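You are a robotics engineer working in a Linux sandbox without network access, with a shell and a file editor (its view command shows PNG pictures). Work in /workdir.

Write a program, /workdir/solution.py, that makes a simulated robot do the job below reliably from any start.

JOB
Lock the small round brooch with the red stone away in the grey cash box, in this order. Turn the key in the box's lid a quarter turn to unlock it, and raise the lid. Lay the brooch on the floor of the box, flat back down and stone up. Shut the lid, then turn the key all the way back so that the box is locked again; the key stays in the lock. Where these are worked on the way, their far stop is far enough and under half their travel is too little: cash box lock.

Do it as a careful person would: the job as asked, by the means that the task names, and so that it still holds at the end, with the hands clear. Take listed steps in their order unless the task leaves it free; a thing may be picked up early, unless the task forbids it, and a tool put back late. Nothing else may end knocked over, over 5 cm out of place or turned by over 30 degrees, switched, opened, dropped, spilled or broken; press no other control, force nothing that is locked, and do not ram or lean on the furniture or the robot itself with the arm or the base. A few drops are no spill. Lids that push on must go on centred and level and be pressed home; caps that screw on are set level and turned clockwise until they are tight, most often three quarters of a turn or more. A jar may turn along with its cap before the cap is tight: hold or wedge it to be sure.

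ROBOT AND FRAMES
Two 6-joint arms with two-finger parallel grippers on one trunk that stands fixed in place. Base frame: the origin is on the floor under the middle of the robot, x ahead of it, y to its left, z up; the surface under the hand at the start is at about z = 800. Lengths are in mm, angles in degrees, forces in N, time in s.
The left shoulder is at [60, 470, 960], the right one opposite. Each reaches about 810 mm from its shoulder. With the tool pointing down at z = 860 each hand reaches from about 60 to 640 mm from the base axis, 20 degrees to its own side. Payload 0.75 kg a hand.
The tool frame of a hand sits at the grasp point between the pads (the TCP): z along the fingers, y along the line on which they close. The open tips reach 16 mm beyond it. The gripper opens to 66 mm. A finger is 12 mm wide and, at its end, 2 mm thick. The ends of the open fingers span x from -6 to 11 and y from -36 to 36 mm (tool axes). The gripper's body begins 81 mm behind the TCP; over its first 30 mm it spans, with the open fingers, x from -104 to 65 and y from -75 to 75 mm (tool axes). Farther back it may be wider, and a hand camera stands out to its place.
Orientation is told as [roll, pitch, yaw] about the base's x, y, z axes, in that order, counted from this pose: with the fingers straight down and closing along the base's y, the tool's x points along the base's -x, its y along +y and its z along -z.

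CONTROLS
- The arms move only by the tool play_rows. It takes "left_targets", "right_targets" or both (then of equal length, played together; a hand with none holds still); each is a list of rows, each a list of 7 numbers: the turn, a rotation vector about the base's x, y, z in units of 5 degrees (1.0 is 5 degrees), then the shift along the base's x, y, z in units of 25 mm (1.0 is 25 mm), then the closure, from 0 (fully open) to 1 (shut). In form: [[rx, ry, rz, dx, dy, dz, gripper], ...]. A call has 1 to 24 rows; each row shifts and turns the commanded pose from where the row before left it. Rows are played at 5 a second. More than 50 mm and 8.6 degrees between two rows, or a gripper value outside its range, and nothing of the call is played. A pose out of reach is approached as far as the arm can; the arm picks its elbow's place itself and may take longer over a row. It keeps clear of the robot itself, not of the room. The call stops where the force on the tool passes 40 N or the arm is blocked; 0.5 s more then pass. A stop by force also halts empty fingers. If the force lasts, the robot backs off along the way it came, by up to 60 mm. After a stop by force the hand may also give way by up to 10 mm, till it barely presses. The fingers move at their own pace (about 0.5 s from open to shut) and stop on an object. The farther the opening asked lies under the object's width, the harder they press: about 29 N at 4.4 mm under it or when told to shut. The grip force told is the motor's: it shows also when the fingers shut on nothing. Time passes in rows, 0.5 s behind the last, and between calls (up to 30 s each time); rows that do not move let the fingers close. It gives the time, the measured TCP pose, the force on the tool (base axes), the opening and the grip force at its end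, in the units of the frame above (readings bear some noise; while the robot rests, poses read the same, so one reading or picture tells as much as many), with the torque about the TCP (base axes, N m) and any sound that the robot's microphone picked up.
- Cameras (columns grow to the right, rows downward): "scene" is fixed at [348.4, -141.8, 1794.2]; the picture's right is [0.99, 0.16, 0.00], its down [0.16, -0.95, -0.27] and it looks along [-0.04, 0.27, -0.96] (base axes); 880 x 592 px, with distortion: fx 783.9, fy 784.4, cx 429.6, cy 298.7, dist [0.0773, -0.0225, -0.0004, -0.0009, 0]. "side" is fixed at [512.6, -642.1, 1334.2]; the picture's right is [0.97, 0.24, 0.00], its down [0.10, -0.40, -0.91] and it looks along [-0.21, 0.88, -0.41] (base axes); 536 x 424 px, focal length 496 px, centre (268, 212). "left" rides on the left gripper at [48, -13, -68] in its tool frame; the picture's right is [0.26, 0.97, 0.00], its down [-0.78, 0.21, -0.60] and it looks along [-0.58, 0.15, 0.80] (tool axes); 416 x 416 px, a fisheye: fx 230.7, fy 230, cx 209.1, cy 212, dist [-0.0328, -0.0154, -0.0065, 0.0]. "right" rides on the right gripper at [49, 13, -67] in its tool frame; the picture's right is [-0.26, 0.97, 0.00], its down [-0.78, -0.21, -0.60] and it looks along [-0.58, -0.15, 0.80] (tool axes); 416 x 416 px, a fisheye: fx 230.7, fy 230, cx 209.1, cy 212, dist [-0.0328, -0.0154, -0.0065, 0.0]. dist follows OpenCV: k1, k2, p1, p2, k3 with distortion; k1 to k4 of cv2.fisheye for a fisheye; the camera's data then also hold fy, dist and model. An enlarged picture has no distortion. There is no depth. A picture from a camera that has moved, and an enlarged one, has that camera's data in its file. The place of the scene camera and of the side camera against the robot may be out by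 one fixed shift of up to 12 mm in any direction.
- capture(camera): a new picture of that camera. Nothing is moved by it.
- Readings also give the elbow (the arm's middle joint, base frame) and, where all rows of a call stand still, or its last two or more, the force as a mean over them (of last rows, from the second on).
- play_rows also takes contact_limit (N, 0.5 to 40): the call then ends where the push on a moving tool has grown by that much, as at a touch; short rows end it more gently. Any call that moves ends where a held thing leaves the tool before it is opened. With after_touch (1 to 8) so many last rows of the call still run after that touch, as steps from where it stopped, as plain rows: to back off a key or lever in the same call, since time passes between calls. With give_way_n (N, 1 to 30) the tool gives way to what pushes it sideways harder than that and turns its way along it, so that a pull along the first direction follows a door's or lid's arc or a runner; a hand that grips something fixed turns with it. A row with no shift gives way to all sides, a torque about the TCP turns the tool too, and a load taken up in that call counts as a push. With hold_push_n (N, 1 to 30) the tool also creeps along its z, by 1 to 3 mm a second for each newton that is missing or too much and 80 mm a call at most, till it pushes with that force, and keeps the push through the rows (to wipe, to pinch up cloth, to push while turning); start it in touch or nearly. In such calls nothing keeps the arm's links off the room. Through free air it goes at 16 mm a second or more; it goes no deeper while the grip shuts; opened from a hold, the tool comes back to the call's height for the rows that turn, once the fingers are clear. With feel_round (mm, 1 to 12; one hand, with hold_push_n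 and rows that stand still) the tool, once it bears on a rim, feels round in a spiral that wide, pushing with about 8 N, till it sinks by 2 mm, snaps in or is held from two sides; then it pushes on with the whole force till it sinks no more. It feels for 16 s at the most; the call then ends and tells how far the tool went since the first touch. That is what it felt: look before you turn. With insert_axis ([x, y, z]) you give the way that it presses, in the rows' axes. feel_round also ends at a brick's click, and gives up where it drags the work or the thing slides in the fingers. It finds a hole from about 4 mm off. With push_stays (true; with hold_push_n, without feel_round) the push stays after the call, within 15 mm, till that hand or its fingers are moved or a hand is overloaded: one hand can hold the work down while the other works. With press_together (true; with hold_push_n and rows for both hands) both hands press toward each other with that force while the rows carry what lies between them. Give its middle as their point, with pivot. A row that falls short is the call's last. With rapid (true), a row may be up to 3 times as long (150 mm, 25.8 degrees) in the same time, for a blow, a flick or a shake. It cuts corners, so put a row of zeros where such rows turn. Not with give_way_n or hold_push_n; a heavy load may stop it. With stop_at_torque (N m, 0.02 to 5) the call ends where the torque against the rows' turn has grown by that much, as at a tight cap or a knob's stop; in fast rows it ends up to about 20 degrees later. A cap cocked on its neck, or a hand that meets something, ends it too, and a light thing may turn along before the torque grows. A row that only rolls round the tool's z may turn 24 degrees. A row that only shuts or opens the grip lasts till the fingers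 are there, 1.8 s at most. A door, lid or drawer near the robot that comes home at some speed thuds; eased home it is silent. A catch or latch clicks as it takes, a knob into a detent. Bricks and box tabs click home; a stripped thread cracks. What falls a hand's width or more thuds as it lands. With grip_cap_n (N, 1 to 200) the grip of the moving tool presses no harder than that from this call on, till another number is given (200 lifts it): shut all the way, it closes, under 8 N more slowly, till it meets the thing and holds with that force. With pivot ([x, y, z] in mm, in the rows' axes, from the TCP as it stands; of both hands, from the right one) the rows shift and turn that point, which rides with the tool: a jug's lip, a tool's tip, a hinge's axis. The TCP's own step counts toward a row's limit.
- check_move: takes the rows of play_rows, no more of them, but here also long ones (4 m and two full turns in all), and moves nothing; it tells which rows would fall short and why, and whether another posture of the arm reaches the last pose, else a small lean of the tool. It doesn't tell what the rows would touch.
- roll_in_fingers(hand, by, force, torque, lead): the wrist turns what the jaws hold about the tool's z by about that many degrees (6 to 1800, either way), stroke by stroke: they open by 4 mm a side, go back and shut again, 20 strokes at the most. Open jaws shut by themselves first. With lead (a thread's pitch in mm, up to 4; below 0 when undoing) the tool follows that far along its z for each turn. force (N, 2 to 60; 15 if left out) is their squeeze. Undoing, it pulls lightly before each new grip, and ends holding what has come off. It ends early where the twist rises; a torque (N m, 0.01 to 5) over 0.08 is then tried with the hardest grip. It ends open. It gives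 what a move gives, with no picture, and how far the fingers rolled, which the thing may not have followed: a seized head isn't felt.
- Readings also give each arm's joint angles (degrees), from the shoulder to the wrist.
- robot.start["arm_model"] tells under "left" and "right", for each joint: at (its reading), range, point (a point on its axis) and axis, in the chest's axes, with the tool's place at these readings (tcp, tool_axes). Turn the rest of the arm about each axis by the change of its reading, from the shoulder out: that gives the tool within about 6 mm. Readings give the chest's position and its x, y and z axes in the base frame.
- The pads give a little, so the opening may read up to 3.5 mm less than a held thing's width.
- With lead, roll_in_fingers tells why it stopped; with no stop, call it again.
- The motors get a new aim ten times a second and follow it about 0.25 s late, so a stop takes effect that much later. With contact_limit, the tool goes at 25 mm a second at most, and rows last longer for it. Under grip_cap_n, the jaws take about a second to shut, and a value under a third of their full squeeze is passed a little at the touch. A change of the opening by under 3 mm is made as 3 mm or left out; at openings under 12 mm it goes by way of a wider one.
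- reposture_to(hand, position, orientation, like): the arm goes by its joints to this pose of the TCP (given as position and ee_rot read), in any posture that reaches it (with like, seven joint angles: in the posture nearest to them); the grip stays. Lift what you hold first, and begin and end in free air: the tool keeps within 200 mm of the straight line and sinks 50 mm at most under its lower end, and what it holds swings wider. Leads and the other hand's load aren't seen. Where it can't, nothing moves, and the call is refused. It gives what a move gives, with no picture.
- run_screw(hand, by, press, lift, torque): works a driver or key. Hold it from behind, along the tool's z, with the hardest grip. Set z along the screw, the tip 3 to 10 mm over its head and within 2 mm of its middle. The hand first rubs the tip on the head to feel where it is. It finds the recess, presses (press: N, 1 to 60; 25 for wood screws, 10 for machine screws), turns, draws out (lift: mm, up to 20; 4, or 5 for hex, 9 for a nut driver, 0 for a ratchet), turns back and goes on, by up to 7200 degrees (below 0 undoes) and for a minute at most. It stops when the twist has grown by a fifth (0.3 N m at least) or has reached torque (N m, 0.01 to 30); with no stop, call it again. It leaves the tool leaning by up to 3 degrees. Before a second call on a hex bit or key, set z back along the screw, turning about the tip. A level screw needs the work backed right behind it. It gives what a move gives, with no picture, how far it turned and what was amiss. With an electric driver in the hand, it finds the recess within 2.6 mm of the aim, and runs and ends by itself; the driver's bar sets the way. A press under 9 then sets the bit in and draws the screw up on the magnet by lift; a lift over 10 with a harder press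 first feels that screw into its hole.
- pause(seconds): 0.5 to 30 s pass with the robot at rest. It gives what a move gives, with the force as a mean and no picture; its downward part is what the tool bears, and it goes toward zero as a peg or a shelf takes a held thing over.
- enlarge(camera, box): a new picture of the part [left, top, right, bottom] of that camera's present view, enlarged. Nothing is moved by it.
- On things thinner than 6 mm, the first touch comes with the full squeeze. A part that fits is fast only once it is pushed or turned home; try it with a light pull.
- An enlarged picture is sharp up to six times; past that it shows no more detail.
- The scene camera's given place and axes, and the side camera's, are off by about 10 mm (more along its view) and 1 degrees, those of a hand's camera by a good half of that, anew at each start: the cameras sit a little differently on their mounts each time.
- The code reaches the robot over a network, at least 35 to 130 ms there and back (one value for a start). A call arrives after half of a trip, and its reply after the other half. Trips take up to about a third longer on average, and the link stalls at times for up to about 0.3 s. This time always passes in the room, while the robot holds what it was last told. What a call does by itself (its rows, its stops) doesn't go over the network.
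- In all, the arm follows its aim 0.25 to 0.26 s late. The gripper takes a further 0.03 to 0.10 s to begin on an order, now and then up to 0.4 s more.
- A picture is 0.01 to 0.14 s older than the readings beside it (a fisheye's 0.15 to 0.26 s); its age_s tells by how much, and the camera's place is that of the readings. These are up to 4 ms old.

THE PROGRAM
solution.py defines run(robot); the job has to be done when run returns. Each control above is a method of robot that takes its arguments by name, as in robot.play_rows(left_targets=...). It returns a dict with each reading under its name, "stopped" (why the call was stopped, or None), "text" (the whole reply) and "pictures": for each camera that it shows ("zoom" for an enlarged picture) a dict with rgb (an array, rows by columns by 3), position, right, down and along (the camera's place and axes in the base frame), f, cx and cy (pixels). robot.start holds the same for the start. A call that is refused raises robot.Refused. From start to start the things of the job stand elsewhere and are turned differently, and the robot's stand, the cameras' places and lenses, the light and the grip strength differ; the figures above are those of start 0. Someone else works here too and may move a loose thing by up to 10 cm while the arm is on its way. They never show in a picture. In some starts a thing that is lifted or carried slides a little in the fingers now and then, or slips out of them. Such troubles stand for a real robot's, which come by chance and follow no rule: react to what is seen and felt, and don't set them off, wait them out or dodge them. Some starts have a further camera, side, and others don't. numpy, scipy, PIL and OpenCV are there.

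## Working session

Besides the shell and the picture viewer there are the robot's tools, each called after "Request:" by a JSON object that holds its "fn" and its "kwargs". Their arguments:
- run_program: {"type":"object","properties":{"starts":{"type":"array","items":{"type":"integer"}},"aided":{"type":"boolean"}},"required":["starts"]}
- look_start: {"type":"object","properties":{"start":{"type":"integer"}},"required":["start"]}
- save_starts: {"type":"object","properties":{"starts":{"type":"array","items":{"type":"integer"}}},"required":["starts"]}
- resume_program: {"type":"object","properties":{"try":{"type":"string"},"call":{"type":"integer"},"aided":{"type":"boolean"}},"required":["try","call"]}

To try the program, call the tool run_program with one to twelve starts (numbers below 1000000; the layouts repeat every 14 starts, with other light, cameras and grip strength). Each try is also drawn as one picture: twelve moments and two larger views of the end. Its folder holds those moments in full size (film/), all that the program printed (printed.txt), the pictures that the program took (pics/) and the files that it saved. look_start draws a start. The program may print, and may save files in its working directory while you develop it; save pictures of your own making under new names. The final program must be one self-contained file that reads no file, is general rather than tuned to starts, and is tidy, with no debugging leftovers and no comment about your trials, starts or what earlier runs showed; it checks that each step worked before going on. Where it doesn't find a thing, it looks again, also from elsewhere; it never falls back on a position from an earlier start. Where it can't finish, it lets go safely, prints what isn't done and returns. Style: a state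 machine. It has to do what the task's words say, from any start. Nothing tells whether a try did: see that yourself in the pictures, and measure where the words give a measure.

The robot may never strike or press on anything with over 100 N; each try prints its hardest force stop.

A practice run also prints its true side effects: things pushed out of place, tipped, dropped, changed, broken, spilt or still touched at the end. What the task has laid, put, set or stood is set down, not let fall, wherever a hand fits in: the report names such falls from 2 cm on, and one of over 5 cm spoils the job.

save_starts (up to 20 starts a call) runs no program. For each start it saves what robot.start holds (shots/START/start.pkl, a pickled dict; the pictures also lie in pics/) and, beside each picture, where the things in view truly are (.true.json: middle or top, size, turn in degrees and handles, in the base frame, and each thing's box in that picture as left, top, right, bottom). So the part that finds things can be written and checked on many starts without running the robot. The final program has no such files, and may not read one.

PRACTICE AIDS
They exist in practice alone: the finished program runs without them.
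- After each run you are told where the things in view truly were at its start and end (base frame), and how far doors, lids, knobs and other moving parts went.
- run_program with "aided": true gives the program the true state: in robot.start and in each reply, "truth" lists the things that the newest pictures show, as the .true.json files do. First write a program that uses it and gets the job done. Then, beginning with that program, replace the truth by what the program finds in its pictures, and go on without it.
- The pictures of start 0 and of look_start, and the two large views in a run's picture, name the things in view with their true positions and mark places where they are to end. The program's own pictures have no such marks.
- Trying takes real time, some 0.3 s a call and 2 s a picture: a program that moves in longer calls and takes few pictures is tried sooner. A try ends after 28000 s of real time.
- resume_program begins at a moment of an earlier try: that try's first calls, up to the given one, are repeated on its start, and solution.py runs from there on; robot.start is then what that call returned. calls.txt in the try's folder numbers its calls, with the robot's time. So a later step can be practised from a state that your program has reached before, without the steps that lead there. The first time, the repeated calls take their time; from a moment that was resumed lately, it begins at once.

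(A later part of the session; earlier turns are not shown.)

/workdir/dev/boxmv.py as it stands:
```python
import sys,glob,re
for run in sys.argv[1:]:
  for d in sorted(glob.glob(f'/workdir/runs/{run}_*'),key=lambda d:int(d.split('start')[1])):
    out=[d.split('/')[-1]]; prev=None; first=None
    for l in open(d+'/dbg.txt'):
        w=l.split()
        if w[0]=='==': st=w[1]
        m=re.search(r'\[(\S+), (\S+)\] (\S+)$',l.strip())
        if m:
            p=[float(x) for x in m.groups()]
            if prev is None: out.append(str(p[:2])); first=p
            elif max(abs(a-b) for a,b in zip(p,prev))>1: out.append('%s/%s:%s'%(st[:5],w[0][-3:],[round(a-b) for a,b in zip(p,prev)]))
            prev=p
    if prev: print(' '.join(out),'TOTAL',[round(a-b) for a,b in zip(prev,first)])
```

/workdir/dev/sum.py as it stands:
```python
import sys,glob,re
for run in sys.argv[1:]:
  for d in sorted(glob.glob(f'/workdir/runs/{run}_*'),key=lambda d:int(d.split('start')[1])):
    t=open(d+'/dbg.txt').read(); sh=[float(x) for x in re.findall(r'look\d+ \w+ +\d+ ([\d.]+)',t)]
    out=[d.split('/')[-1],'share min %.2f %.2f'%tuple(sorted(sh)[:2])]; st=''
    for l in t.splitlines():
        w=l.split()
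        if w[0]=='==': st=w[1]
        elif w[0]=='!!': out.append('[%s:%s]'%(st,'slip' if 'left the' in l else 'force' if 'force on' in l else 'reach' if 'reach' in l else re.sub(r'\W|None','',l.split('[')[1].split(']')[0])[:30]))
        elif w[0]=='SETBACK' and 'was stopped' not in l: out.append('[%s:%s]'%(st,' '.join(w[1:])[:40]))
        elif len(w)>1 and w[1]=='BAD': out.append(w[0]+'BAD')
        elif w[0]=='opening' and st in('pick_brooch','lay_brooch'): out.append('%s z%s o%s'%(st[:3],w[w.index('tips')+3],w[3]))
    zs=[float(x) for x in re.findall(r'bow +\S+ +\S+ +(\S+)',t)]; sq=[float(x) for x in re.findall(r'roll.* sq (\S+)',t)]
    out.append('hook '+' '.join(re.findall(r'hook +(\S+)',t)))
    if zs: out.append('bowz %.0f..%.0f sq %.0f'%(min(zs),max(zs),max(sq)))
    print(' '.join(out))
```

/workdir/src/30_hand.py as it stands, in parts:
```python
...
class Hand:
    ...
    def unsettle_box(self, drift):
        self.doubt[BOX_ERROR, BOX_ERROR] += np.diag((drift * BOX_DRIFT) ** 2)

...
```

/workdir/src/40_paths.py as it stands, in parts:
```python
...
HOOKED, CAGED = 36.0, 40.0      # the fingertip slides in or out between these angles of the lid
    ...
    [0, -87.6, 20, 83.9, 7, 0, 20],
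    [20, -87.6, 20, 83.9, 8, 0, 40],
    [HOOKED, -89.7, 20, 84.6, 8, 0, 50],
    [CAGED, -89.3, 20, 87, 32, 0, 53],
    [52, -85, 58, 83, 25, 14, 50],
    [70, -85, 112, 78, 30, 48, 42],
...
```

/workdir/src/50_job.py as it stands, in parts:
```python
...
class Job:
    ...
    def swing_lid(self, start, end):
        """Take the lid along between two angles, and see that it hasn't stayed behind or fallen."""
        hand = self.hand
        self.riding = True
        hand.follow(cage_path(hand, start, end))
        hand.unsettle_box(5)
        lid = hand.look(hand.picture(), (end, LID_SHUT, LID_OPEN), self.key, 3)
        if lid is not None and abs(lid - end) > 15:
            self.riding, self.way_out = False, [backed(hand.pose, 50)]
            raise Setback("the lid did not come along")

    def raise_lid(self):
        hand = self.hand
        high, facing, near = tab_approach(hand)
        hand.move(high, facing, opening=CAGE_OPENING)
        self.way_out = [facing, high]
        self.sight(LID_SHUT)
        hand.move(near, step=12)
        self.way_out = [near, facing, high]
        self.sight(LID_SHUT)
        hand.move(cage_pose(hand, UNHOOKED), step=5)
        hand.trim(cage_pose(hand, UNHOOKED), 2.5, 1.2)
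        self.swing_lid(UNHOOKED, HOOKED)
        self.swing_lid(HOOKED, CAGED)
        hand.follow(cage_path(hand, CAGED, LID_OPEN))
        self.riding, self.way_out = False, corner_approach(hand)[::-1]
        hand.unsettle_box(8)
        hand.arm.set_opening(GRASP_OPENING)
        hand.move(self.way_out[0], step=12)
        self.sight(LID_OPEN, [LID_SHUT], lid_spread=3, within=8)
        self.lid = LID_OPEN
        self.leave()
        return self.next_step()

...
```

```bash
cd /workdir; for s in 41 44 47; do grep -A30 "^slope 26" runs/025_start$s/dbg.txt | sed 's/ at .*innov//' | tr -s ' ' | cut -c1-150; done
```

```text
slope 26 | 90.0 35.1 [549.0, 83.0] -90.0
 look008 ok 206 0.85 -0.6 0.8 0.6 lid 38.6 hook -70.7 21.7 52.2 | 90.0 38.4 [550.0, 83.0] -90.0
 look009 ok 260 0.89 0.5 -0.7 -1.3 lid 34.7 hook -86.3 24.2 59.4 | 90.0 35.0 [550.0, 83.0] -90.0
slope 23 | 90.0 34.7 [550.0, 83.0] -90.0
 look010 ok 217 0.88 -1.7 0.6 0.8 lid 38.3 hook -70.0 21.7 53.3 | 90.0 38.1 [550.0, 82.0] -91.0
 look011 ok 274 0.90 1.2 -0.0 0.4 lid 35.2 hook -86.5 25.2 58.4 | 90.0 35.0 [551.0, 82.0] -91.0
slope 20 | 90.0 34.6 [551.0, 82.0] -91.0
 look012 ok 218 0.87 -1.0 0.1 0.9 lid 38.6 hook -67.7 21.6 54.7 | 90.0 38.5 [551.0, 82.0] -91.0
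 look013 ok 274 0.90 1.5 0.3 0.4 lid 35.3 hook -86.6 25.8 58.5 | 90.0 34.9 [551.0, 82.0] -91.0
slope 18 | 90.0 35.0 [551.0, 82.0] -91.0
 look014 ok 230 0.90 -1.1 0.1 0.9 lid 38.9 hook -67.6 21.5 56.0 | 90.0 38.7 [552.0, 82.0] -91.0
 look015 ok 282 0.90 -1.7 1.3 1.2 lid 34.7 hook -89.5 27.0 59.6 | 90.0 34.7 [552.0, 82.0] -91.0
slope 16 | 90.0 35.1 [552.0, 82.0] -91.0
 look016 ok 228 0.92 1.3 -1.1 -0.3 lid 39.2 hook -64.6 20.4 56.9 | 90.0 39.1 [552.0, 82.0] -91.0
 look017 ok 268 0.89 1.3 -0.3 -1.0 lid 34.8 hook -85.5 24.9 60.7 | 90.0 34.9 [552.0, 82.0] -91.0
slope 16 | 90.0 35.4 [552.0, 82.0] -91.0
 look018 ok 228 0.90 -1.2 0.4 0.6 lid 38.7 hook -66.2 22.1 56.6 | 90.0 38.6 [552.0, 82.0] -91.0
 look019 ok 272 0.88 -1.4 1.3 1.7 lid 34.8 hook -87.5 25.6 59.7 | 90.0 34.7 [552.0, 82.0] -91.0
 SETBACK 
slope 26 | 90.0 35.4 [550.0, 72.0] -90.0
 look008 ok 215 0.89 -1.3 0.5 1.4 lid 39.0 hook -68.3 23.5 51.7 | 90.0 38.9 [551.0, 72.0] -90.0
 look009 ok 232 0.86 1.0 -0.4 -1.4 lid 36.1 hook -84.9 26.1 58.7 | 90.0 36.0 [551.0, 72.0] -90.0
slope 23 | 90.0 35.9 [551.0, 72.0] -90.0
 look010 ok 212 0.86 -0.8 0.1 0.9 lid 39.4 hook -65.8 22.8 53.1 | 90.0 39.1 [551.0, 72.0] -90.0
 look011 ok 266 0.90 0.7 -0.0 -0.8 lid 36.0 hook -84.7 26.4 59.2 | 90.0 35.8 [551.0, 72.0] -90.0
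slope 20 | 90.0 35.7 [551.0, 72.0] -90.0
 look012 ok 223 0.90 -0.9 0.1 0.9 lid 39.2 hook -65.6 22.6 54.5 | 90.0 38.9 [551.0, 72.0] -90.0
 look013 ok 270 0.92 1.5 -0.5 0.3 lid 36.3 hook -82.9 27.1 59.1 | 90.0 35.8 [551.0, 72.0] -90.0
slope 18 | 90.0 35.6 [551.0, 72.0] -90.0
 look014 ok 231 0.93 -0.9 0.2 1.3 lid 39.1 hook -64.3 22.2 55.4 | 90.0 38.7 [551.0, 72.0] -90.0
 look015 ok 273 0.93 1.8 0.0 -0.6 lid 36.8 hook -82.7 25.8 59.6 | 90.0 36.2 [551.0, 72.0] -90.0
slope 16 | 90.0 35.5 [551.0, 72.0] -90.0
 look016 ok 218 0.88 -0.6 0.2 0.4 lid 39.6 hook -63.1 22.2 56.7 | 90.0 39.1 [552.0, 72.0] -90.0
 look017 ok 259 0.88 0.2 -0.3 -1.0 lid 35.4 hook -83.4 25.1 60.6 | 90.0 35.2 [551.0, 72.0] -90.0
slope 16 | 90.0 35.1 [551.0, 72.0] -90.0
 look018 ok 214 0.86 -0.2 -0.2 1.0 lid 39.5 hook -64.5 21.4 56.7 | 90.0 39.0 [552.0, 72.0] -90.0
 look019 ok 264 0.87 -1.6 1.2 1.0 lid 35.9 hook -87.2 27.9 60.0 | 90.0 35.6 [552.0, 72.0] -90.0
 SETBACK 
slope 26 | 90.0 35.4 [500.0, -67.0] -90.0
 look008 ok 235 0.93 -1.5 -0.9 1.5 lid 38.8 hook -68.7 -24.2 52.2 | 90.0 38.7 [501.0, -67.0] -90.0
 look009 ok 263 0.93 2.2 -0.1 -1.6 lid 36.5 hook -86.4 -23.7 59.5 | 90.0 36.3 [501.0, -67.0] -90.0
slope 23 | 90.0 36.0 [501.0, -67.0] -90.0
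 look010 ok 231 0.90 -3.0 0.2 1.0 lid 38.4 hook -68.2 -22.9 53.3 | 90.0 38.1 [503.0, -67.0] -90.0
 look011 ok 303 0.93 1.8 -0.4 -1.1 lid 36.8 hook -87.3 -23.1 59.9 | 90.0 36.4 [503.0, -67.0] -90.0
slope 20 | 90.0 36.1 [503.0, -67.0] -90.0
 look012 ok 242 0.91 -2.7 0.3 1.5 lid 39.0 hook -68.3 -21.9 55.3 | 90.0 38.6 [504.0, -66.0] -90.0
 look013 ok 291 0.90 1.7 -0.3 -1.0 lid 36.4 hook -86.4 -22.9 59.9 | 90.0 36.1 [504.0, -66.0] -90.0
slope 18 | 90.0 36.3 [504.0, -66.0] -90.0
 look014 ok 247 0.94 -1.2 0.6 1.1 lid 39.1 hook -66.6 -21.6 56.1 | 90.0 38.8 [504.0, -66.0] -90.0
 look015 ok 286 0.88 0.9 -0.9 -1.3 lid 36.5 hook -87.6 -22.3 61.0 | 90.0 36.4 [504.0, -66.0] -90.0
slope 16 | 90.0 36.0 [504.0, -66.0] -90.0
 look016 ok 243 0.91 -1.7 1.0 1.7 lid 39.3 hook -66.0 -21.5 57.3 | 90.0 39.0 [504.0, -66.0] -90.0
 look017 ok 294 0.90 1.4 0.1 -1.9 lid 36.3 hook -88.0 -22.0 61.6 | 90.0 36.2 [504.0, -66.0] -90.0
slope 16 | 90.0 36.3 [504.0, -66.0] -90.0
 look018 ok 247 0.93 -2.2 0.2 2.3 lid 38.8 hook -66.8 -22.1 57.2 | 90.0 38.6 [504.0, -66.0] -90.0
 look019 ok 284 0.89 2.3 0.0 -2.0 lid 36.5 hook -85.6 -20.9 61.2 | 90.0 36.2 [504.0, -66.0] -90.0
 SETBACK 
```

```bash
cd /workdir; cat > dev/sub.py <<'EOF'
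def sub(p, *pairs):
    p='/workdir/src/'+p; s=open(p).read()
    for a,b in pairs:
        assert s.count(a)==1,(p,a,s.count(a)); s=s.replace(a,b)
    open(p,'w').write(s)
def cut(p,a,b):
    s=open('/workdir/src/'+p).read(); i=s.index(a); return s[i:s.index(b,i)]
EOF
python3 - <<'EOF'
exec(open('dev/sub.py').read())
sub('40_paths.py',("""    [20, -87.6, 20, 83.9, 8, 0, 40],
    [HOOKED, -89.7, 20, 84.6, 8, 0, 50],
    [CAGED, -89.3, 20, 87, 32, 0, 53],
""","""    [HOOKED, -87.5, 20, 83.9, 8, 0, 56.5],
    [CAGED, -87, 20, 86.3, 33, 0, 60.5],
"""))
sub('50_job.py',("hand.unsettle_box(5)","hand.unsettle_box(8)"))
EOF
dev/mkd.sh
```

```text
(no output)
```

Request:
{"fn": "run_program", "kwargs": {"starts": [42,43,44,46,47,48,49,52], "aided": true}}

```text
start 42: the program ran to its end; ended at 175 s after 105 calls; force stops 0; side effects: none; picture: runs/026_start42/film.png
truly, at the start (base frame, mm): cash box lock middle [445.0, 53.0, 877.0], turned to -0.0 degrees (shut 0.0, open 90.0); cash box lid middle [498.0, 53.0, 878.0], turned to -0.0 degrees (shut 0.0, open 100.0); brooch middle [339.0, 138.0, 806.0], turned 132.0 degrees; cash box key middle [445.0, 53.0, 901.0], turned 90.0 degrees; moisture meter switch middle [400.0, 326.0, 833.0], slid to 0.0 (shut 0.0, open 22.0); moisture meter middle [419.0, 285.0, 812.0], turned -70.0 degrees; stuffed envelope middle [400.0, -217.0, 812.0], turned -90.0 degrees; stuffed envelope middle [400.0, -217.0, 804.0], turned -90.0 degrees; cash box middle [500.0, 53.0, 830.0], turned -90.0 degrees
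truly, at the end (base frame, mm): cash box lock middle [446.0, 53.0, 877.0], turned to -0.0 degrees (shut 0.0, open 90.0); cash box lid middle [499.0, 53.0, 878.0], turned to -0.0 degrees (shut 0.0, open 100.0); brooch middle [503.0, 75.0, 810.0], turned 88.0 degrees; moisture meter switch middle [400.0, 326.0, 833.0], slid to 0.0 (shut 0.0, open 22.0); moisture meter middle [419.0, 285.0, 812.0], turned -70.0 degrees; stuffed envelope middle [400.0, -217.0, 812.0], turned -90.0 degrees; stuffed envelope middle [400.0, -217.0, 804.0], turned -90.0 degrees; stored box middle [680.0, 433.0, 950.0], turned 90.0 degrees; cash box key middle [446.0, 53.0, 901.0], turned 90.0 degrees; stored box middle [680.0, 433.0, 850.0], turned -90.0 degrees
truly, parts that move: cash box lock turns from 0 (shut) to 90 (open) degrees: -0 at the start, -0 to 90 on the way, -0 at the end; cash box lid turns from 0 (shut) to 100 (open) degrees: -0 at the start, -0 to 100 on the way, -0 at the end; moisture meter switch slides from 0 (shut) to 22 (open) mm: 0 at the start, 0 to 0 on the way, 0 at the end
The brooch is locked away in the cash box.

start 43: the program ran to its end; ended at 178 s after 105 calls; force stops 0; side effects: none; picture: runs/026_start43/film.png
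truly, at the start (base frame, mm): cash box lock middle [495.0, -124.0, 877.0], turned to -0.0 degrees (shut 0.0, open 90.0); cash box lid middle [548.0, -124.0, 878.0], turned to -0.0 degrees (shut 0.0, open 100.0); brooch middle [413.0, -96.0, 806.0], turned 53.0 degrees; cash box key middle [495.0, -124.0, 901.0], turned 90.0 degrees; cash box middle [550.0, -124.0, 830.0], turned -90.0 degrees; stuffed envelope middle [450.0, -394.0, 812.0], turned -90.0 degrees; stuffed envelope middle [450.0, -394.0, 804.0], turned -90.0 degrees
truly, at the end (base frame, mm): cash box lock middle [496.0, -124.0, 877.0], turned to -0.0 degrees (shut 0.0, open 90.0); cash box lid middle [549.0, -124.0, 878.0], turned to -0.0 degrees (shut 0.0, open 100.0); brooch middle [553.0, -146.0, 810.0], turned 95.0 degrees; stuffed envelope middle [450.0, -394.0, 812.0], turned -90.0 degrees; stuffed envelope middle [450.0, -394.0, 804.0], turned -90.0 degrees; cash box key middle [496.0, -124.0, 901.0], turned 90.0 degrees; moisture meter switch middle [450.0, 149.0, 833.0], slid to 0.0 (shut 0.0, open 22.0); moisture meter middle [469.0, 108.0, 812.0], turned -70.0 degrees; cash box middle [551.0, -124.0, 830.0], turned -90.0 degrees; stored box middle [730.0, 256.0, 950.0], turned 90.0 degrees
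truly, parts that move: cash box lock turns from 0 (shut) to 90 (open) degrees: -0 at the start, -0 to 90 on the way, -0 at the end; cash box lid turns from 0 (shut) to 100 (open) degrees: -0 at the start, -0 to 100 on the way, -0 at the end; moisture meter switch slides from 0 (shut) to 22 (open) mm: 0 at the start, 0 to 0 on the way, 0 at the end
The brooch is locked away in the cash box.

start 44: the program ran to its end; ended at 560 s after 410 calls; force stops 0; side effects: none; picture: runs/026_start44/film.png
truly, at the start (base frame, mm): cash box lock middle [495.0, 72.0, 877.0], turned to -0.0 degrees (shut 0.0, open 90.0); cash box lid middle [548.0, 72.0, 878.0], turned to -0.0 degrees (shut 0.0, open 100.0); brooch middle [388.0, 10.0, 806.0], turned -134.0 degrees; cash box key middle [495.0, 72.0, 901.0], turned 90.0 degrees; moisture meter switch middle [450.0, 345.0, 833.0], slid to 0.0 (shut 0.0, open 22.0); stuffed envelope middle [450.0, -198.0, 812.0], turned -90.0 degrees; moisture meter middle [469.0, 304.0, 812.0], turned -70.0 degrees; stuffed envelope middle [450.0, -198.0, 804.0], turned -90.0 degrees; cash box middle [550.0, 72.0, 830.0], turned -90.0 degrees
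truly, at the end (base frame, mm): cash box lock middle [491.0, 74.0, 877.0], turned to -0.0 degrees (shut 0.0, open 90.0); cash box lid middle [544.0, 74.0, 878.0], turned to -0.0 degrees (shut 0.0, open 100.0); brooch middle [547.0, 96.0, 810.0], turned -177.0 degrees; moisture meter switch middle [450.0, 345.0, 833.0], slid to 0.0 (shut 0.0, open 22.0); moisture meter middle [469.0, 304.0, 812.0], turned -70.0 degrees; stuffed envelope middle [450.0, -198.0, 812.0], turned -90.0 degrees; stuffed envelope middle [450.0, -198.0, 804.0], turned -90.0 degrees; cash box key middle [492.0, 75.0, 900.0], turned 103.0 degrees; stored box middle [730.0, 452.0, 950.0], turned 90.0 degrees; stored box middle [730.0, 452.0, 850.0], turned -90.0 degrees
truly, parts that move: cash box lock turns from 0 (shut) to 90 (open) degrees: -0 at the start, -0 to 90 on the way, -0 at the end; cash box lid turns from 0 (shut) to 100 (open) degrees: -0 at the start, -0 to 100 on the way, -0 at the end; moisture meter switch slides from 0 (shut) to 22 (open) mm: 0 at the start, 0 to 0 on the way, 0 at the end
lock: the key can't be made out
lock: the key can't be made out
lock: the key can't be made out
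lock: the key can't be made out
lock: the key can't be made out
lock: the key can't be made out
lock: the key can't be made out
lock: the key can't be made out
lock: the key can't be made out
lock: the key can't be made out
lock: the key can't be made out
lock: the key can't be made out
lock: the key can't be made out
Not done: lock the box

start 46: the program ran to its end; ended at 177 s after 112 calls; force stops 0; side effects: none; picture: runs/026_start46/film.png
truly, at the start (base frame, mm): cash box lock middle [445.0, -140.0, 877.0], turned to 0.0 degrees (shut 0.0, open 90.0); cash box lid middle [498.0, -140.0, 878.0], turned to -0.0 degrees (shut 0.0, open 100.0); brooch middle [337.0, -248.0, 806.0], turned -143.0 degrees; stuffed envelope middle [400.0, -410.0, 812.0], turned -90.0 degrees; cash box key middle [445.0, -140.0, 901.0], turned 90.0 degrees; stuffed envelope middle [400.0, -410.0, 804.0], turned -90.0 degrees; stored box middle [680.0, 240.0, 950.0], turned 90.0 degrees; cash box middle [500.0, -140.0, 830.0], turned -90.0 degrees
truly, at the end (base frame, mm): cash box lock middle [446.0, -140.0, 877.0], turned to -0.0 degrees (shut 0.0, open 90.0); cash box lid middle [499.0, -140.0, 878.0], turned to -0.0 degrees (shut 0.0, open 100.0); brooch middle [502.0, -164.0, 810.0], turned -100.0 degrees; stuffed envelope middle [400.0, -410.0, 812.0], turned -90.0 degrees; stuffed envelope middle [400.0, -410.0, 804.0], turned -90.0 degrees; cash box key middle [446.0, -140.0, 901.0], turned 90.0 degrees; moisture meter switch middle [400.0, 133.0, 833.0], slid to 0.0 (shut 0.0, open 22.0); stored box middle [680.0, 240.0, 950.0], turned 90.0 degrees; cash box middle [501.0, -140.0, 830.0], turned -90.0 degrees; moisture meter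 middle [419.0, 92.0, 812.0], turned -70.0 degrees; stored box middle [680.0, 240.0, 850.0], turned -90.0 degrees; duster middle [697.0, -448.0, 801.0], its own corners [[792.0, -535.0, 801.0], [785.0, -358.0, 801.0], [608.0, -363.0, 801.0], [615.0, -540.0, 801.0]], 100% lying open
truly, parts that move: cash box lock turns from 0 (shut) to 90 (open) degrees: 0 at the start, 0 to 90 on the way, -0 at the end; cash box lid turns from 0 (shut) to 100 (open) degrees: -0 at the start, -0 to 100 on the way, -0 at the end; moisture meter switch slides from 0 (shut) to 22 (open) mm: 0 at the start, 0 to 0 on the way, 0 at the end
The brooch is locked away in the cash box.

start 47: the program ran to its end; ended at 175 s after 110 calls; force stops 0; side effects: none; picture: runs/026_start47/film.png
truly, at the start (base frame, mm): cash box lock middle [445.0, -67.0, 877.0], turned to -0.0 degrees (shut 0.0, open 90.0); cash box lid middle [498.0, -67.0, 878.0], turned to -0.0 degrees (shut 0.0, open 100.0); brooch middle [330.0, -143.0, 806.0], turned 155.0 degrees; cash box key middle [445.0, -67.0, 901.0], turned 90.0 degrees; moisture meter switch middle [400.0, 206.0, 833.0], slid to 0.0 (shut 0.0, open 22.0); moisture meter middle [419.0, 165.0, 812.0], turned -70.0 degrees; stuffed envelope middle [400.0, -337.0, 812.0], turned -90.0 degrees; stuffed envelope middle [400.0, -337.0, 804.0], turned -90.0 degrees; cash box middle [500.0, -67.0, 830.0], turned -90.0 degrees
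truly, at the end (base frame, mm): cash box lock middle [445.0, -67.0, 877.0], turned to -0.0 degrees (shut 0.0, open 90.0); cash box lid middle [498.0, -67.0, 878.0], turned to -0.0 degrees (shut 0.0, open 100.0); brooch middle [503.0, -89.0, 810.0], turned -157.0 degrees; stuffed envelope middle [400.0, -337.0, 812.0], turned -90.0 degrees; stuffed envelope middle [400.0, -337.0, 804.0], turned -90.0 degrees; moisture meter switch middle [400.0, 206.0, 833.0], slid to 0.0 (shut 0.0, open 22.0); moisture meter middle [419.0, 165.0, 812.0], turned -70.0 degrees; stored box middle [680.0, 313.0, 950.0], turned 90.0 degrees; cash box key middle [445.0, -67.0, 901.0], turned 90.0 degrees; stored box middle [680.0, 313.0, 850.0], turned -90.0 degrees; cash box middle [500.0, -67.0, 830.0], turned -90.0 degrees
truly, parts that move: cash box lock turns from 0 (shut) to 90 (open) degrees: -0 at the start, -0 to 90 on the way, -0 at the end; cash box lid turns from 0 (shut) to 100 (open) degrees: -0 at the start, -0 to 100 on the way, -0 at the end; moisture meter switch slides from 0 (shut) to 22 (open) mm: 0 at the start, 0 to 0 on the way, 0 at the end
The brooch is locked away in the cash box.

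start 48: the program ran to its end; ended at 174 s after 103 calls; force stops 0; side effects: none; picture: runs/026_start48/film.png
truly, at the start (base frame, mm): cash box lock middle [445.0, 105.0, 877.0], turned to -0.0 degrees (shut 0.0, open 90.0); cash box lid middle [498.0, 105.0, 878.0], turned to -0.0 degrees (shut 0.0, open 100.0); brooch middle [362.0, 140.0, 806.0], turned -38.0 degrees; cash box key middle [445.0, 105.0, 901.0], turned 90.0 degrees; moisture meter switch middle [400.0, 378.0, 833.0], slid to 0.0 (shut 0.0, open 22.0); moisture meter middle [419.0, 337.0, 812.0], turned -70.0 degrees; cash box middle [500.0, 105.0, 830.0], turned -90.0 degrees
truly, at the end (base frame, mm): cash box lock middle [445.0, 105.0, 877.0], turned to -0.0 degrees (shut 0.0, open 90.0); cash box lid middle [498.0, 104.0, 878.0], turned to -0.0 degrees (shut 0.0, open 100.0); brooch middle [501.0, 128.0, 810.0], turned -82.0 degrees; moisture meter switch middle [400.0, 378.0, 833.0], slid to 0.0 (shut 0.0, open 22.0); moisture meter middle [419.0, 337.0, 812.0], turned -70.0 degrees; cash box key middle [445.0, 105.0, 901.0], turned 89.0 degrees; stuffed envelope middle [400.0, -165.0, 812.0], turned -90.0 degrees; stuffed envelope middle [400.0, -165.0, 804.0], turned -90.0 degrees; stored box middle [680.0, 485.0, 950.0], turned 90.0 degrees; stored box middle [680.0, 485.0, 850.0], turned -90.0 degrees; cash box middle [500.0, 104.0, 830.0], turned -91.0 degrees
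truly, parts that move: cash box lock turns from 0 (shut) to 90 (open) degrees: -0 at the start, -0 to 90 on the way, -0 at the end; cash box lid turns from 0 (shut) to 100 (open) degrees: -0 at the start, -0 to 100 on the way, -0 at the end; moisture meter switch slides from 0 (shut) to 22 (open) mm: 0 at the start, 0 to 0 on the way, 0 at the end
The brooch is locked away in the cash box.

start 49: the program ran to its end; ended at 175 s after 106 calls; force stops 0; side effects: none; picture: runs/026_start49/film.png
truly, at the start (base frame, mm): cash box lock middle [445.0, -150.0, 877.0], turned to -0.0 degrees (shut 0.0, open 90.0); cash box lid middle [498.0, -150.0, 878.0], turned to -0.0 degrees (shut 0.0, open 100.0); brooch middle [329.0, -102.0, 806.0], turned 168.0 degrees; cash box key middle [445.0, -150.0, 901.0], turned 90.0 degrees; stuffed envelope middle [400.0, -420.0, 812.0], turned -90.0 degrees; stuffed envelope middle [400.0, -420.0, 804.0], turned -90.0 degrees; cash box middle [500.0, -150.0, 830.0], turned -90.0 degrees; stored box middle [680.0, 230.0, 950.0], turned 90.0 degrees
truly, at the end (base frame, mm): cash box lock middle [446.0, -150.0, 877.0], turned to -0.0 degrees (shut 0.0, open 90.0); cash box lid middle [499.0, -150.0, 878.0], turned to -0.0 degrees (shut 0.0, open 100.0); brooch middle [500.0, -168.0, 810.0], turned -149.0 degrees; stuffed envelope middle [400.0, -420.0, 812.0], turned -90.0 degrees; stuffed envelope middle [400.0, -420.0, 804.0], turned -90.0 degrees; cash box key middle [446.0, -150.0, 901.0], turned 90.0 degrees; moisture meter switch middle [400.0, 123.0, 833.0], slid to 0.0 (shut 0.0, open 22.0); cash box middle [501.0, -150.0, 830.0], turned -90.0 degrees; stored box middle [680.0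, 230.0, 950.0], turned 90.0 degrees; moisture meter middle [419.0, 82.0, 812.0], turned -70.0 degrees; stored box middle [680.0, 230.0, 850.0], turned -90.0 degrees; duster middle [697.0, -448.0, 801.0], its own corners [[792.0, -535.0, 801.0], [785.0, -358.0, 801.0], [608.0, -363.0, 801.0], [614.0, -540.0, 801.0]], 100% lying open
truly, parts that move: cash box lock turns from 0 (shut) to 90 (open) degrees: -0 at the start, -0 to 90 on the way, -0 at the end; cash box lid turns from 0 (shut) to 100 (open) degrees: -0 at the start, -0 to 100 on the way, -0 at the end; moisture meter switch slides from 0 (shut) to 22 (open) mm: 0 at the start, 0 to 0 on the way, 0 at the end
The brooch is locked away in the cash box.

start 52: the program ran to its end; ended at 207 s after 125 calls; force stops 0; side effects: none; picture: runs/026_start52/film.png
truly, at the start (base frame, mm): cash box lock middle [491.0, 20.0, 877.0], turned to 0.0 degrees (shut 0.0, open 90.0); cash box lid middle [544.0, 20.0, 878.0], turned to -0.0 degrees (shut 0.0, open 100.0); brooch middle [331.0, -62.0, 806.0], turned 84.0 degrees; cash box key middle [491.0, 20.0, 901.0], turned 90.0 degrees; stuffed envelope middle [446.0, -250.0, 812.0], turned -90.0 degrees; moisture meter switch middle [446.0, 293.0, 833.0], slid to 0.0 (shut 0.0, open 22.0); stuffed envelope middle [446.0, -250.0, 804.0], turned -90.0 degrees; moisture meter middle [465.0, 252.0, 812.0], turned -70.0 degrees; cash box middle [546.0, 20.0, 830.0], turned -90.0 degrees
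truly, at the end (base frame, mm): cash box lock middle [491.0, 20.0, 877.0], turned to -0.0 degrees (shut 0.0, open 90.0); cash box lid middle [544.0, 20.0, 878.0], turned to -0.0 degrees (shut 0.0, open 100.0); brooch middle [548.0, 42.0, 810.0], turned 49.0 degrees; moisture meter switch middle [446.0, 293.0, 833.0], slid to 0.0 (shut 0.0, open 22.0); moisture meter middle [465.0, 252.0, 812.0], turned -70.0 degrees; stuffed envelope middle [446.0, -250.0, 812.0], turned -90.0 degrees; stuffed envelope middle [446.0, -250.0, 804.0], turned -90.0 degrees; stored box middle [726.0, 400.0, 950.0], turned 90.0 degrees; cash box key middle [491.0, 20.0, 901.0], turned 90.0 degrees; stored box middle [726.0, 400.0, 850.0], turned -90.0 degrees; duster middle [697.0, -398.0, 801.0], its own corners [[792.0, -485.0, 801.0], [785.0, -308.0, 801.0], [608.0, -313.0, 801.0], [614.0, -490.0, 801.0]], 100% lying open
truly, parts that move: cash box lock turns from 0 (shut) to 90 (open) degrees: 0 at the start, 0 to 90 on the way, -0 at the end; cash box lid turns from 0 (shut) to 100 (open) degrees: -0 at the start, -0 to 100 on the way, -0 at the end; moisture meter switch slides from 0 (shut) to 22 (open) mm: 0 at the start, 0 to 0 on the way, 0 at the end
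pick_brooch: stopped in row 6 (left hand): the held thing left the tool; the commanded pose is now the measured one
The brooch is locked away in the cash box.
```

```bash
cd /workdir; python3 dev/boxmv.py 026; python3 dev/sum.py 026 | cut -c1-250
```

```text
026_start42 [500.0, 53.0] TOTAL [1, 0, 0]
026_start43 [550.0, -124.0] TOTAL [1, 0, 0]
026_start44 [550.0, 72.0] TOTAL [-4, 2, 0]
026_start46 [500.0, -140.0] TOTAL [1, 0, 0]
026_start47 [500.0, -67.0] TOTAL [0, 0, 0]
026_start48 [500.0, 105.0] shut_/015:[2, -2, 0] TOTAL [0, -1, -1]
026_start49 [500.0, -150.0] TOTAL [1, 0, 0]
026_start52 [546.0, 20.0] TOTAL [0, 0, 0]
026_start42 share min 0.80 0.80 pic z3.9 o42.3 lay z9.4 o55.8 hook -86.7 -66.5 -62.9 -85.8 bowz 8..12 sq 7
026_start43 share min 0.79 0.81 pic z4.8 o41.6 lay z9.6 o55.6 hook -87.4 -67.3 -61.7 -90.5 bowz 7..12 sq 22
026_start44 share min 0.77 0.78 pic z5.1 o43.2 lay z8.9 o56.0 [lock:slip] [lock:the key can't be made out] [lock:the key can't be made out] [lock:the key can't be made out] [lock:the key can't be made out] [lock:the key can't be made out] [lock:the k
026_start46 share min 0.84 0.84 pic z4.4 o43.5 lay z8.3 o56.2 hook -85.4 -65.7 -60.4 -89.2 bowz 7..10 sq 8
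026_start47 share min 0.82 0.84 pic z3.2 o41.4 lay z8.2 o55.4 hook -85.6 -65.6 -63.5 -87.4 bowz 9..11 sq 8
026_start48 share min 0.79 0.82 pic z4.2 o43.2 lay z9.4 o56.4 hook -86.2 -65.4 -64.6 -89.6 bowz 8..10 sq 8
026_start49 share min 0.79 0.80 pic z2.2 o43.0 lay z8.2 o56.0 hook -87.8 -66.3 -61.7 -87.9 bowz 9..11 sq 33
026_start52 share min 0.82 0.83 pic z5.5 o42.5 [pick_brooch:slip] pic z4.1 o41.7 lay z8.4 o55.4 hook -87.8 -61.9 -63.7 -84.6 bowz 5..13 sq 8
```

```bash
cd /workdir; grep -n "== lock" runs/026_start44/dbg.txt | head -3; grep -m1 -A50 "== lock" runs/026_start44/dbg.txt | tr -s ' ' | cut -c1-150; grep -m24 " lock" runs/026_start44/trace.txt
```

```text
51:== lock 142.9
78:== lock 182.3
100:== lock 208.4
== lock 142.9
 look018 ok 262 0.98 at -59.8 9.7 147.8 innov 1.1 -0.2 -1.2 lid 0.0 | 90.0 -0.0 [550.0, 72.0] -90.0
 look019 ok 214 0.95 at -55.7 3.3 111.3 innov 0.3 -0.6 -0.1 lid -0.0 | 90.0 -0.0 [550.0, 72.0] -90.0
 opening 16.1 -> 16.0 sq 0.0 tips -57.3 -0.4 99.2 lean 9 q 43 46 47 -0 78 41
 opening 8.1 -> 10.2 sq 0.1 tips -57.7 -0.4 98.8 lean 9 q 43 46 47 -0 78 41
 roll -24 bow 0.4 -0.2 6.7 open 9.0 sq 0.1 | 65.7 -0.0 [550.0, 72.0] -90.0
 roll -24 bow -0.3 -0.6 5.9 open 8.6 sq 0.2 | 41.9 -0.0 [550.0, 72.0] -90.0
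 roll -24 bow -0.8 -1.0 8.5 open 8.3 sq 0.1 | 19.1 -0.0 [549.0, 73.0] -90.0
 roll -24 bow -0.6 -0.5 9.1 open 7.4 sq 0.0 | -0.0 -0.0 [549.0, 73.0] -90.0
 roll -4 bow -0.3 -0.4 10.4 open 7.4 sq 0.0 | -0.0 -0.0 [549.0, 73.0] -90.0
 roll -4 bow -0.9 -0.9 9.4 open 7.4 sq 0.3 | -0.0 -0.0 [549.0, 73.0] -90.0
 roll -4 bow -0.6 -1.3 10.1 open 8.0 sq 1.8 | -0.0 -0.0 [549.0, 73.0] -90.0
 roll -4 bow -0.6 -1.4 10.4 open 8.6 sq 3.3 | -0.0 0.1 [549.0, 73.0] -90.0
 roll -4 bow -0.9 -1.5 9.7 open 9.0 sq 5.5 | -0.0 -0.0 [549.0, 73.0] -90.0
 !! 169.2 ['stopped in row 2 (left hand): the held thing left the tool; the commanded p', 'None'] F 0.7 -0.1 0.5
 roll -4 bow -1.1 -0.4 11.5 open 7.7 sq 1.0 | -0.0 -0.0 [548.0, 73.0] -90.0
 roll -4 bow -1.0 -0.5 11.1 open 8.3 sq 2.9 | -0.0 -0.0 [548.0, 73.0] -90.0
 roll -4 bow -1.2 -0.6 11.1 open 9.0 sq 4.7 | -0.0 -0.0 [548.0, 73.0] -90.0
 roll -4 bow -1.4 -0.6 11.0 open 9.6 sq 6.7 | -0.0 -0.0 [548.0, 73.0] -90.0
 opening 50.0 -> 49.6 sq 0.0 tips -51.9 -4.8 101.9 lean 10 q 43 46 47 -0 78 169
 look020 ok 144 0.79 at -60.3 1.8 166.6 innov 0.5 -0.5 0.5 lid -0.0 | -0.0 -0.0 [548.0, 73.0] -90.0
 read_key None
 SETBACK the key can't be made out
== recover 177.6
== survey 177.6
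 look021 ok 262 0.85 at -75.9 16.6 206.1 innov 0.9 -0.6 2.0 lid -0.0 | -0.0 -0.0 [548.0, 73.0] -90.0
 read_key -10.7
== lock 182.3
 look022 ok 145 0.85 at -62.8 4.8 146.2 innov -1.2 0.0 -2.1 lid 0.0 | -0.0 -0.0 [548.0, 73.0] -90.0
 look023 ok 127 0.88 at -56.2 0.2 116.5 innov -0.3 0.0 -0.8 lid 0.0 | -0.0 -0.0 [548.0, 73.0] -90.0
 opening 15.9 -> 15.4 sq 0.0 tips -54.5 -4.5 100.6 lean 8 q 43 47 44 -1 81 130
 opening 7.9 -> 8.3 sq 0.2 tips -54.1 -4.0 100.1 lean 8 q 43 47 45 -1 80 130
 roll -4 bow 0.2 0.3 9.6 open 8.0 sq 0.0 | 1.1 -0.0 [548.0, 73.0] -90.0
 roll -4 bow 0.0 0.1 9.5 open 8.0 sq 0.1 | 1.1 -0.0 [548.0, 73.0] -90.0
 roll -4 bow 0.1 0.2 9.5 open 8.0 sq 0.1 | 1.1 -0.0 [548.0, 73.0] -90.0
 roll -4 bow 0.2 0.4 9.6 open 8.0 sq 0.2 | 1.1 -0.0 [548.0, 73.0] -90.0
 roll -4 bow 0.1 0.3 9.6 open 8.0 sq 0.0 | 1.1 -0.0 [548.0, 73.0] -90.0
 roll -4 bow 0.0 0.6 11.5 open 8.0 sq 0.3 | 1.1 -0.0 [548.0, 73.0] -90.0
 roll -4 bow -0.3 0.1 11.6 open 8.3 sq 0.5 | 1.1 -0.0 [548.0, 73.0] -90.0
 roll -4 bow -0.4 -0.3 11.6 open 8.3 sq 1.2 | 1.1 -0.0 [548.0, 73.0] -90.0
 roll -4 bow -0.5 -0.4 11.5 open 7.7 sq 19.1 | -0.0 -0.0 [548.0, 73.0] -90.0
 opening 50.0 -> 49.6 sq 0.1 tips -52.8 -3.9 101.9 lean 8 q 43 47 45 -1 81 161
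 look024 ok 137 0.80 at -61.3 5.8 147.2 innov 0.1 -0.2 0.2 lid -0.0 | -0.0 -0.0 [548.0, 73.0] -90.0
 read_key None
 SETBACK the key can't be made out
== recover 205.9
== survey 205.9
 look025 ok 242 0.83 at -77.4 20.8 193.3 innov 0.3 0.8 -0.1 lid 0.0 | -0.0 -0.0 [548.0, 73.0] -90.0
 read_key -12.2
== lock 208.4
 look026 ok 140 0.81 at -61.2 6.6 151.1 innov -0.4 -0.4 -0.1 lid 0.0 | -0.0 -0.0 [548.0, 73.0] -90.0
145.5 lock n10 lead   0.1  -0.3  -0.9  -0.1   0.1 q3 52 tips -58.4   7.6 133.2 F -19 16 -4
147.5 lock n6 lead   0.2  -0.1  -0.7   0.1   0.4 q3 48 tips -54.0   2.2  95.5 F 3 -2 5
148.8 lock n2 lead   0.1  -1.3  -0.6  -0.1   0.0 q3 48 tips -54.8   2.2  95.6 F -13 11 -5
149.8 lock n2 lead   0.1  -1.4   0.0   0.1  -0.5 q3 47 tips -53.6  -0.5 102.1 F -14 13 -5
150.7 lock n2 lead   0.1  -1.4   0.0   0.3  -0.5 q3 47 tips -53.7  -0.4  99.7 F 10 -8 4
152.1 lock n3 lead   0.1  -1.4  -0.0   0.3  -0.4 q3 47 tips -53.8  -0.4  99.6 F 4 -4 2
154.6 lock n6 lead   0.1  -1.4  -0.1   0.2  -0.5 q3 47 tips -54.2  -0.4  99.2 F 9 -8 4
156.7 lock n5 lead   0.2  -1.3  -0.7  -0.0   0.3 q3 48 tips -53.7  -0.7  96.8 F 10 -8 3
158.8 lock n5 lead   0.1  -1.4  -0.9   0.1   0.5 q3 48 tips -54.6  -1.0  95.9 F -4 4 -3
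160.8 lock n5 lead   0.1  -1.4  -0.9  -0.1   0.4 q3 47 tips -55.4  -1.3  98.5 F 2 -2 -1
162.9 lock n5 lead   0.1  -1.4  -0.7  -0.1   0.3 q3 47 tips -54.7  -1.4  99.2 F 7 -6 2
163.9 lock n2 lead   0.1  -1.4  -0.6  -0.1   0.1 q3 47 tips -54.7  -1.0 100.5 F -13 11 -6
164.8 lock n2 lead   0.0  -1.5  -0.6  -0.1   0.2 q3 47 tips -54.9  -1.8  99.5 F 11 -11 3
165.9 lock n2 lead   0.0  -1.3  -0.7  -0.1   0.1 q3 47 tips -55.4  -1.6 100.2 F 6 -6 3
166.8 lock n2 lead  -0.0  -1.3  -0.7  -0.1   0.1 q3 47 tips -55.5  -1.7 100.5 F -15 14 -2
167.8 lock n2 lead  -0.0  -1.3  -0.9  -0.1   0.4 q3 47 tips -55.3  -2.1  99.8 F -7 6 -0
169.2 lock n2 lead   0.0   0.0   0.0   0.0   0.0 q3 47 tips -54.6  -1.7 103.1 F 1 -0 0
170.2 lock n2 lead   0.0   0.0   0.0  -0.1  -0.1 q3 47 tips -54.4  -1.7 101.7 F 5 -6 3
171.2 lock n2 lead  -0.1  -0.0   0.1   0.2  -0.2 q3 47 tips -54.3  -1.7 101.3 F 9 -9 4
172.1 lock n2 lead  -0.1  -0.0   0.2   0.2  -0.2 q3 47 tips -54.2  -1.9 101.3 F 10 -10 4
173.1 lock n2 lead  -0.1  -0.0   0.2   0.3  -0.1 q3 47 tips -54.0  -2.1 101.3 F 7 -6 1
175.2 lock n3 lead  -0.1  -0.0   0.2   0.2  -0.1 q3 47 tips -54.0  -2.1 101.3 F 2 -3 2
177.6 lock n9 lead   0.1  -2.3   1.9  -0.6  -1.2 q3 49 tips -58.2  -0.3 150.5 F 21 -20 5
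185.5 lock n12 lead  -0.1  -0.3  -1.0   0.2   0.3 q3 50 tips -59.6   2.7 132.2 F -18 16 -5
```

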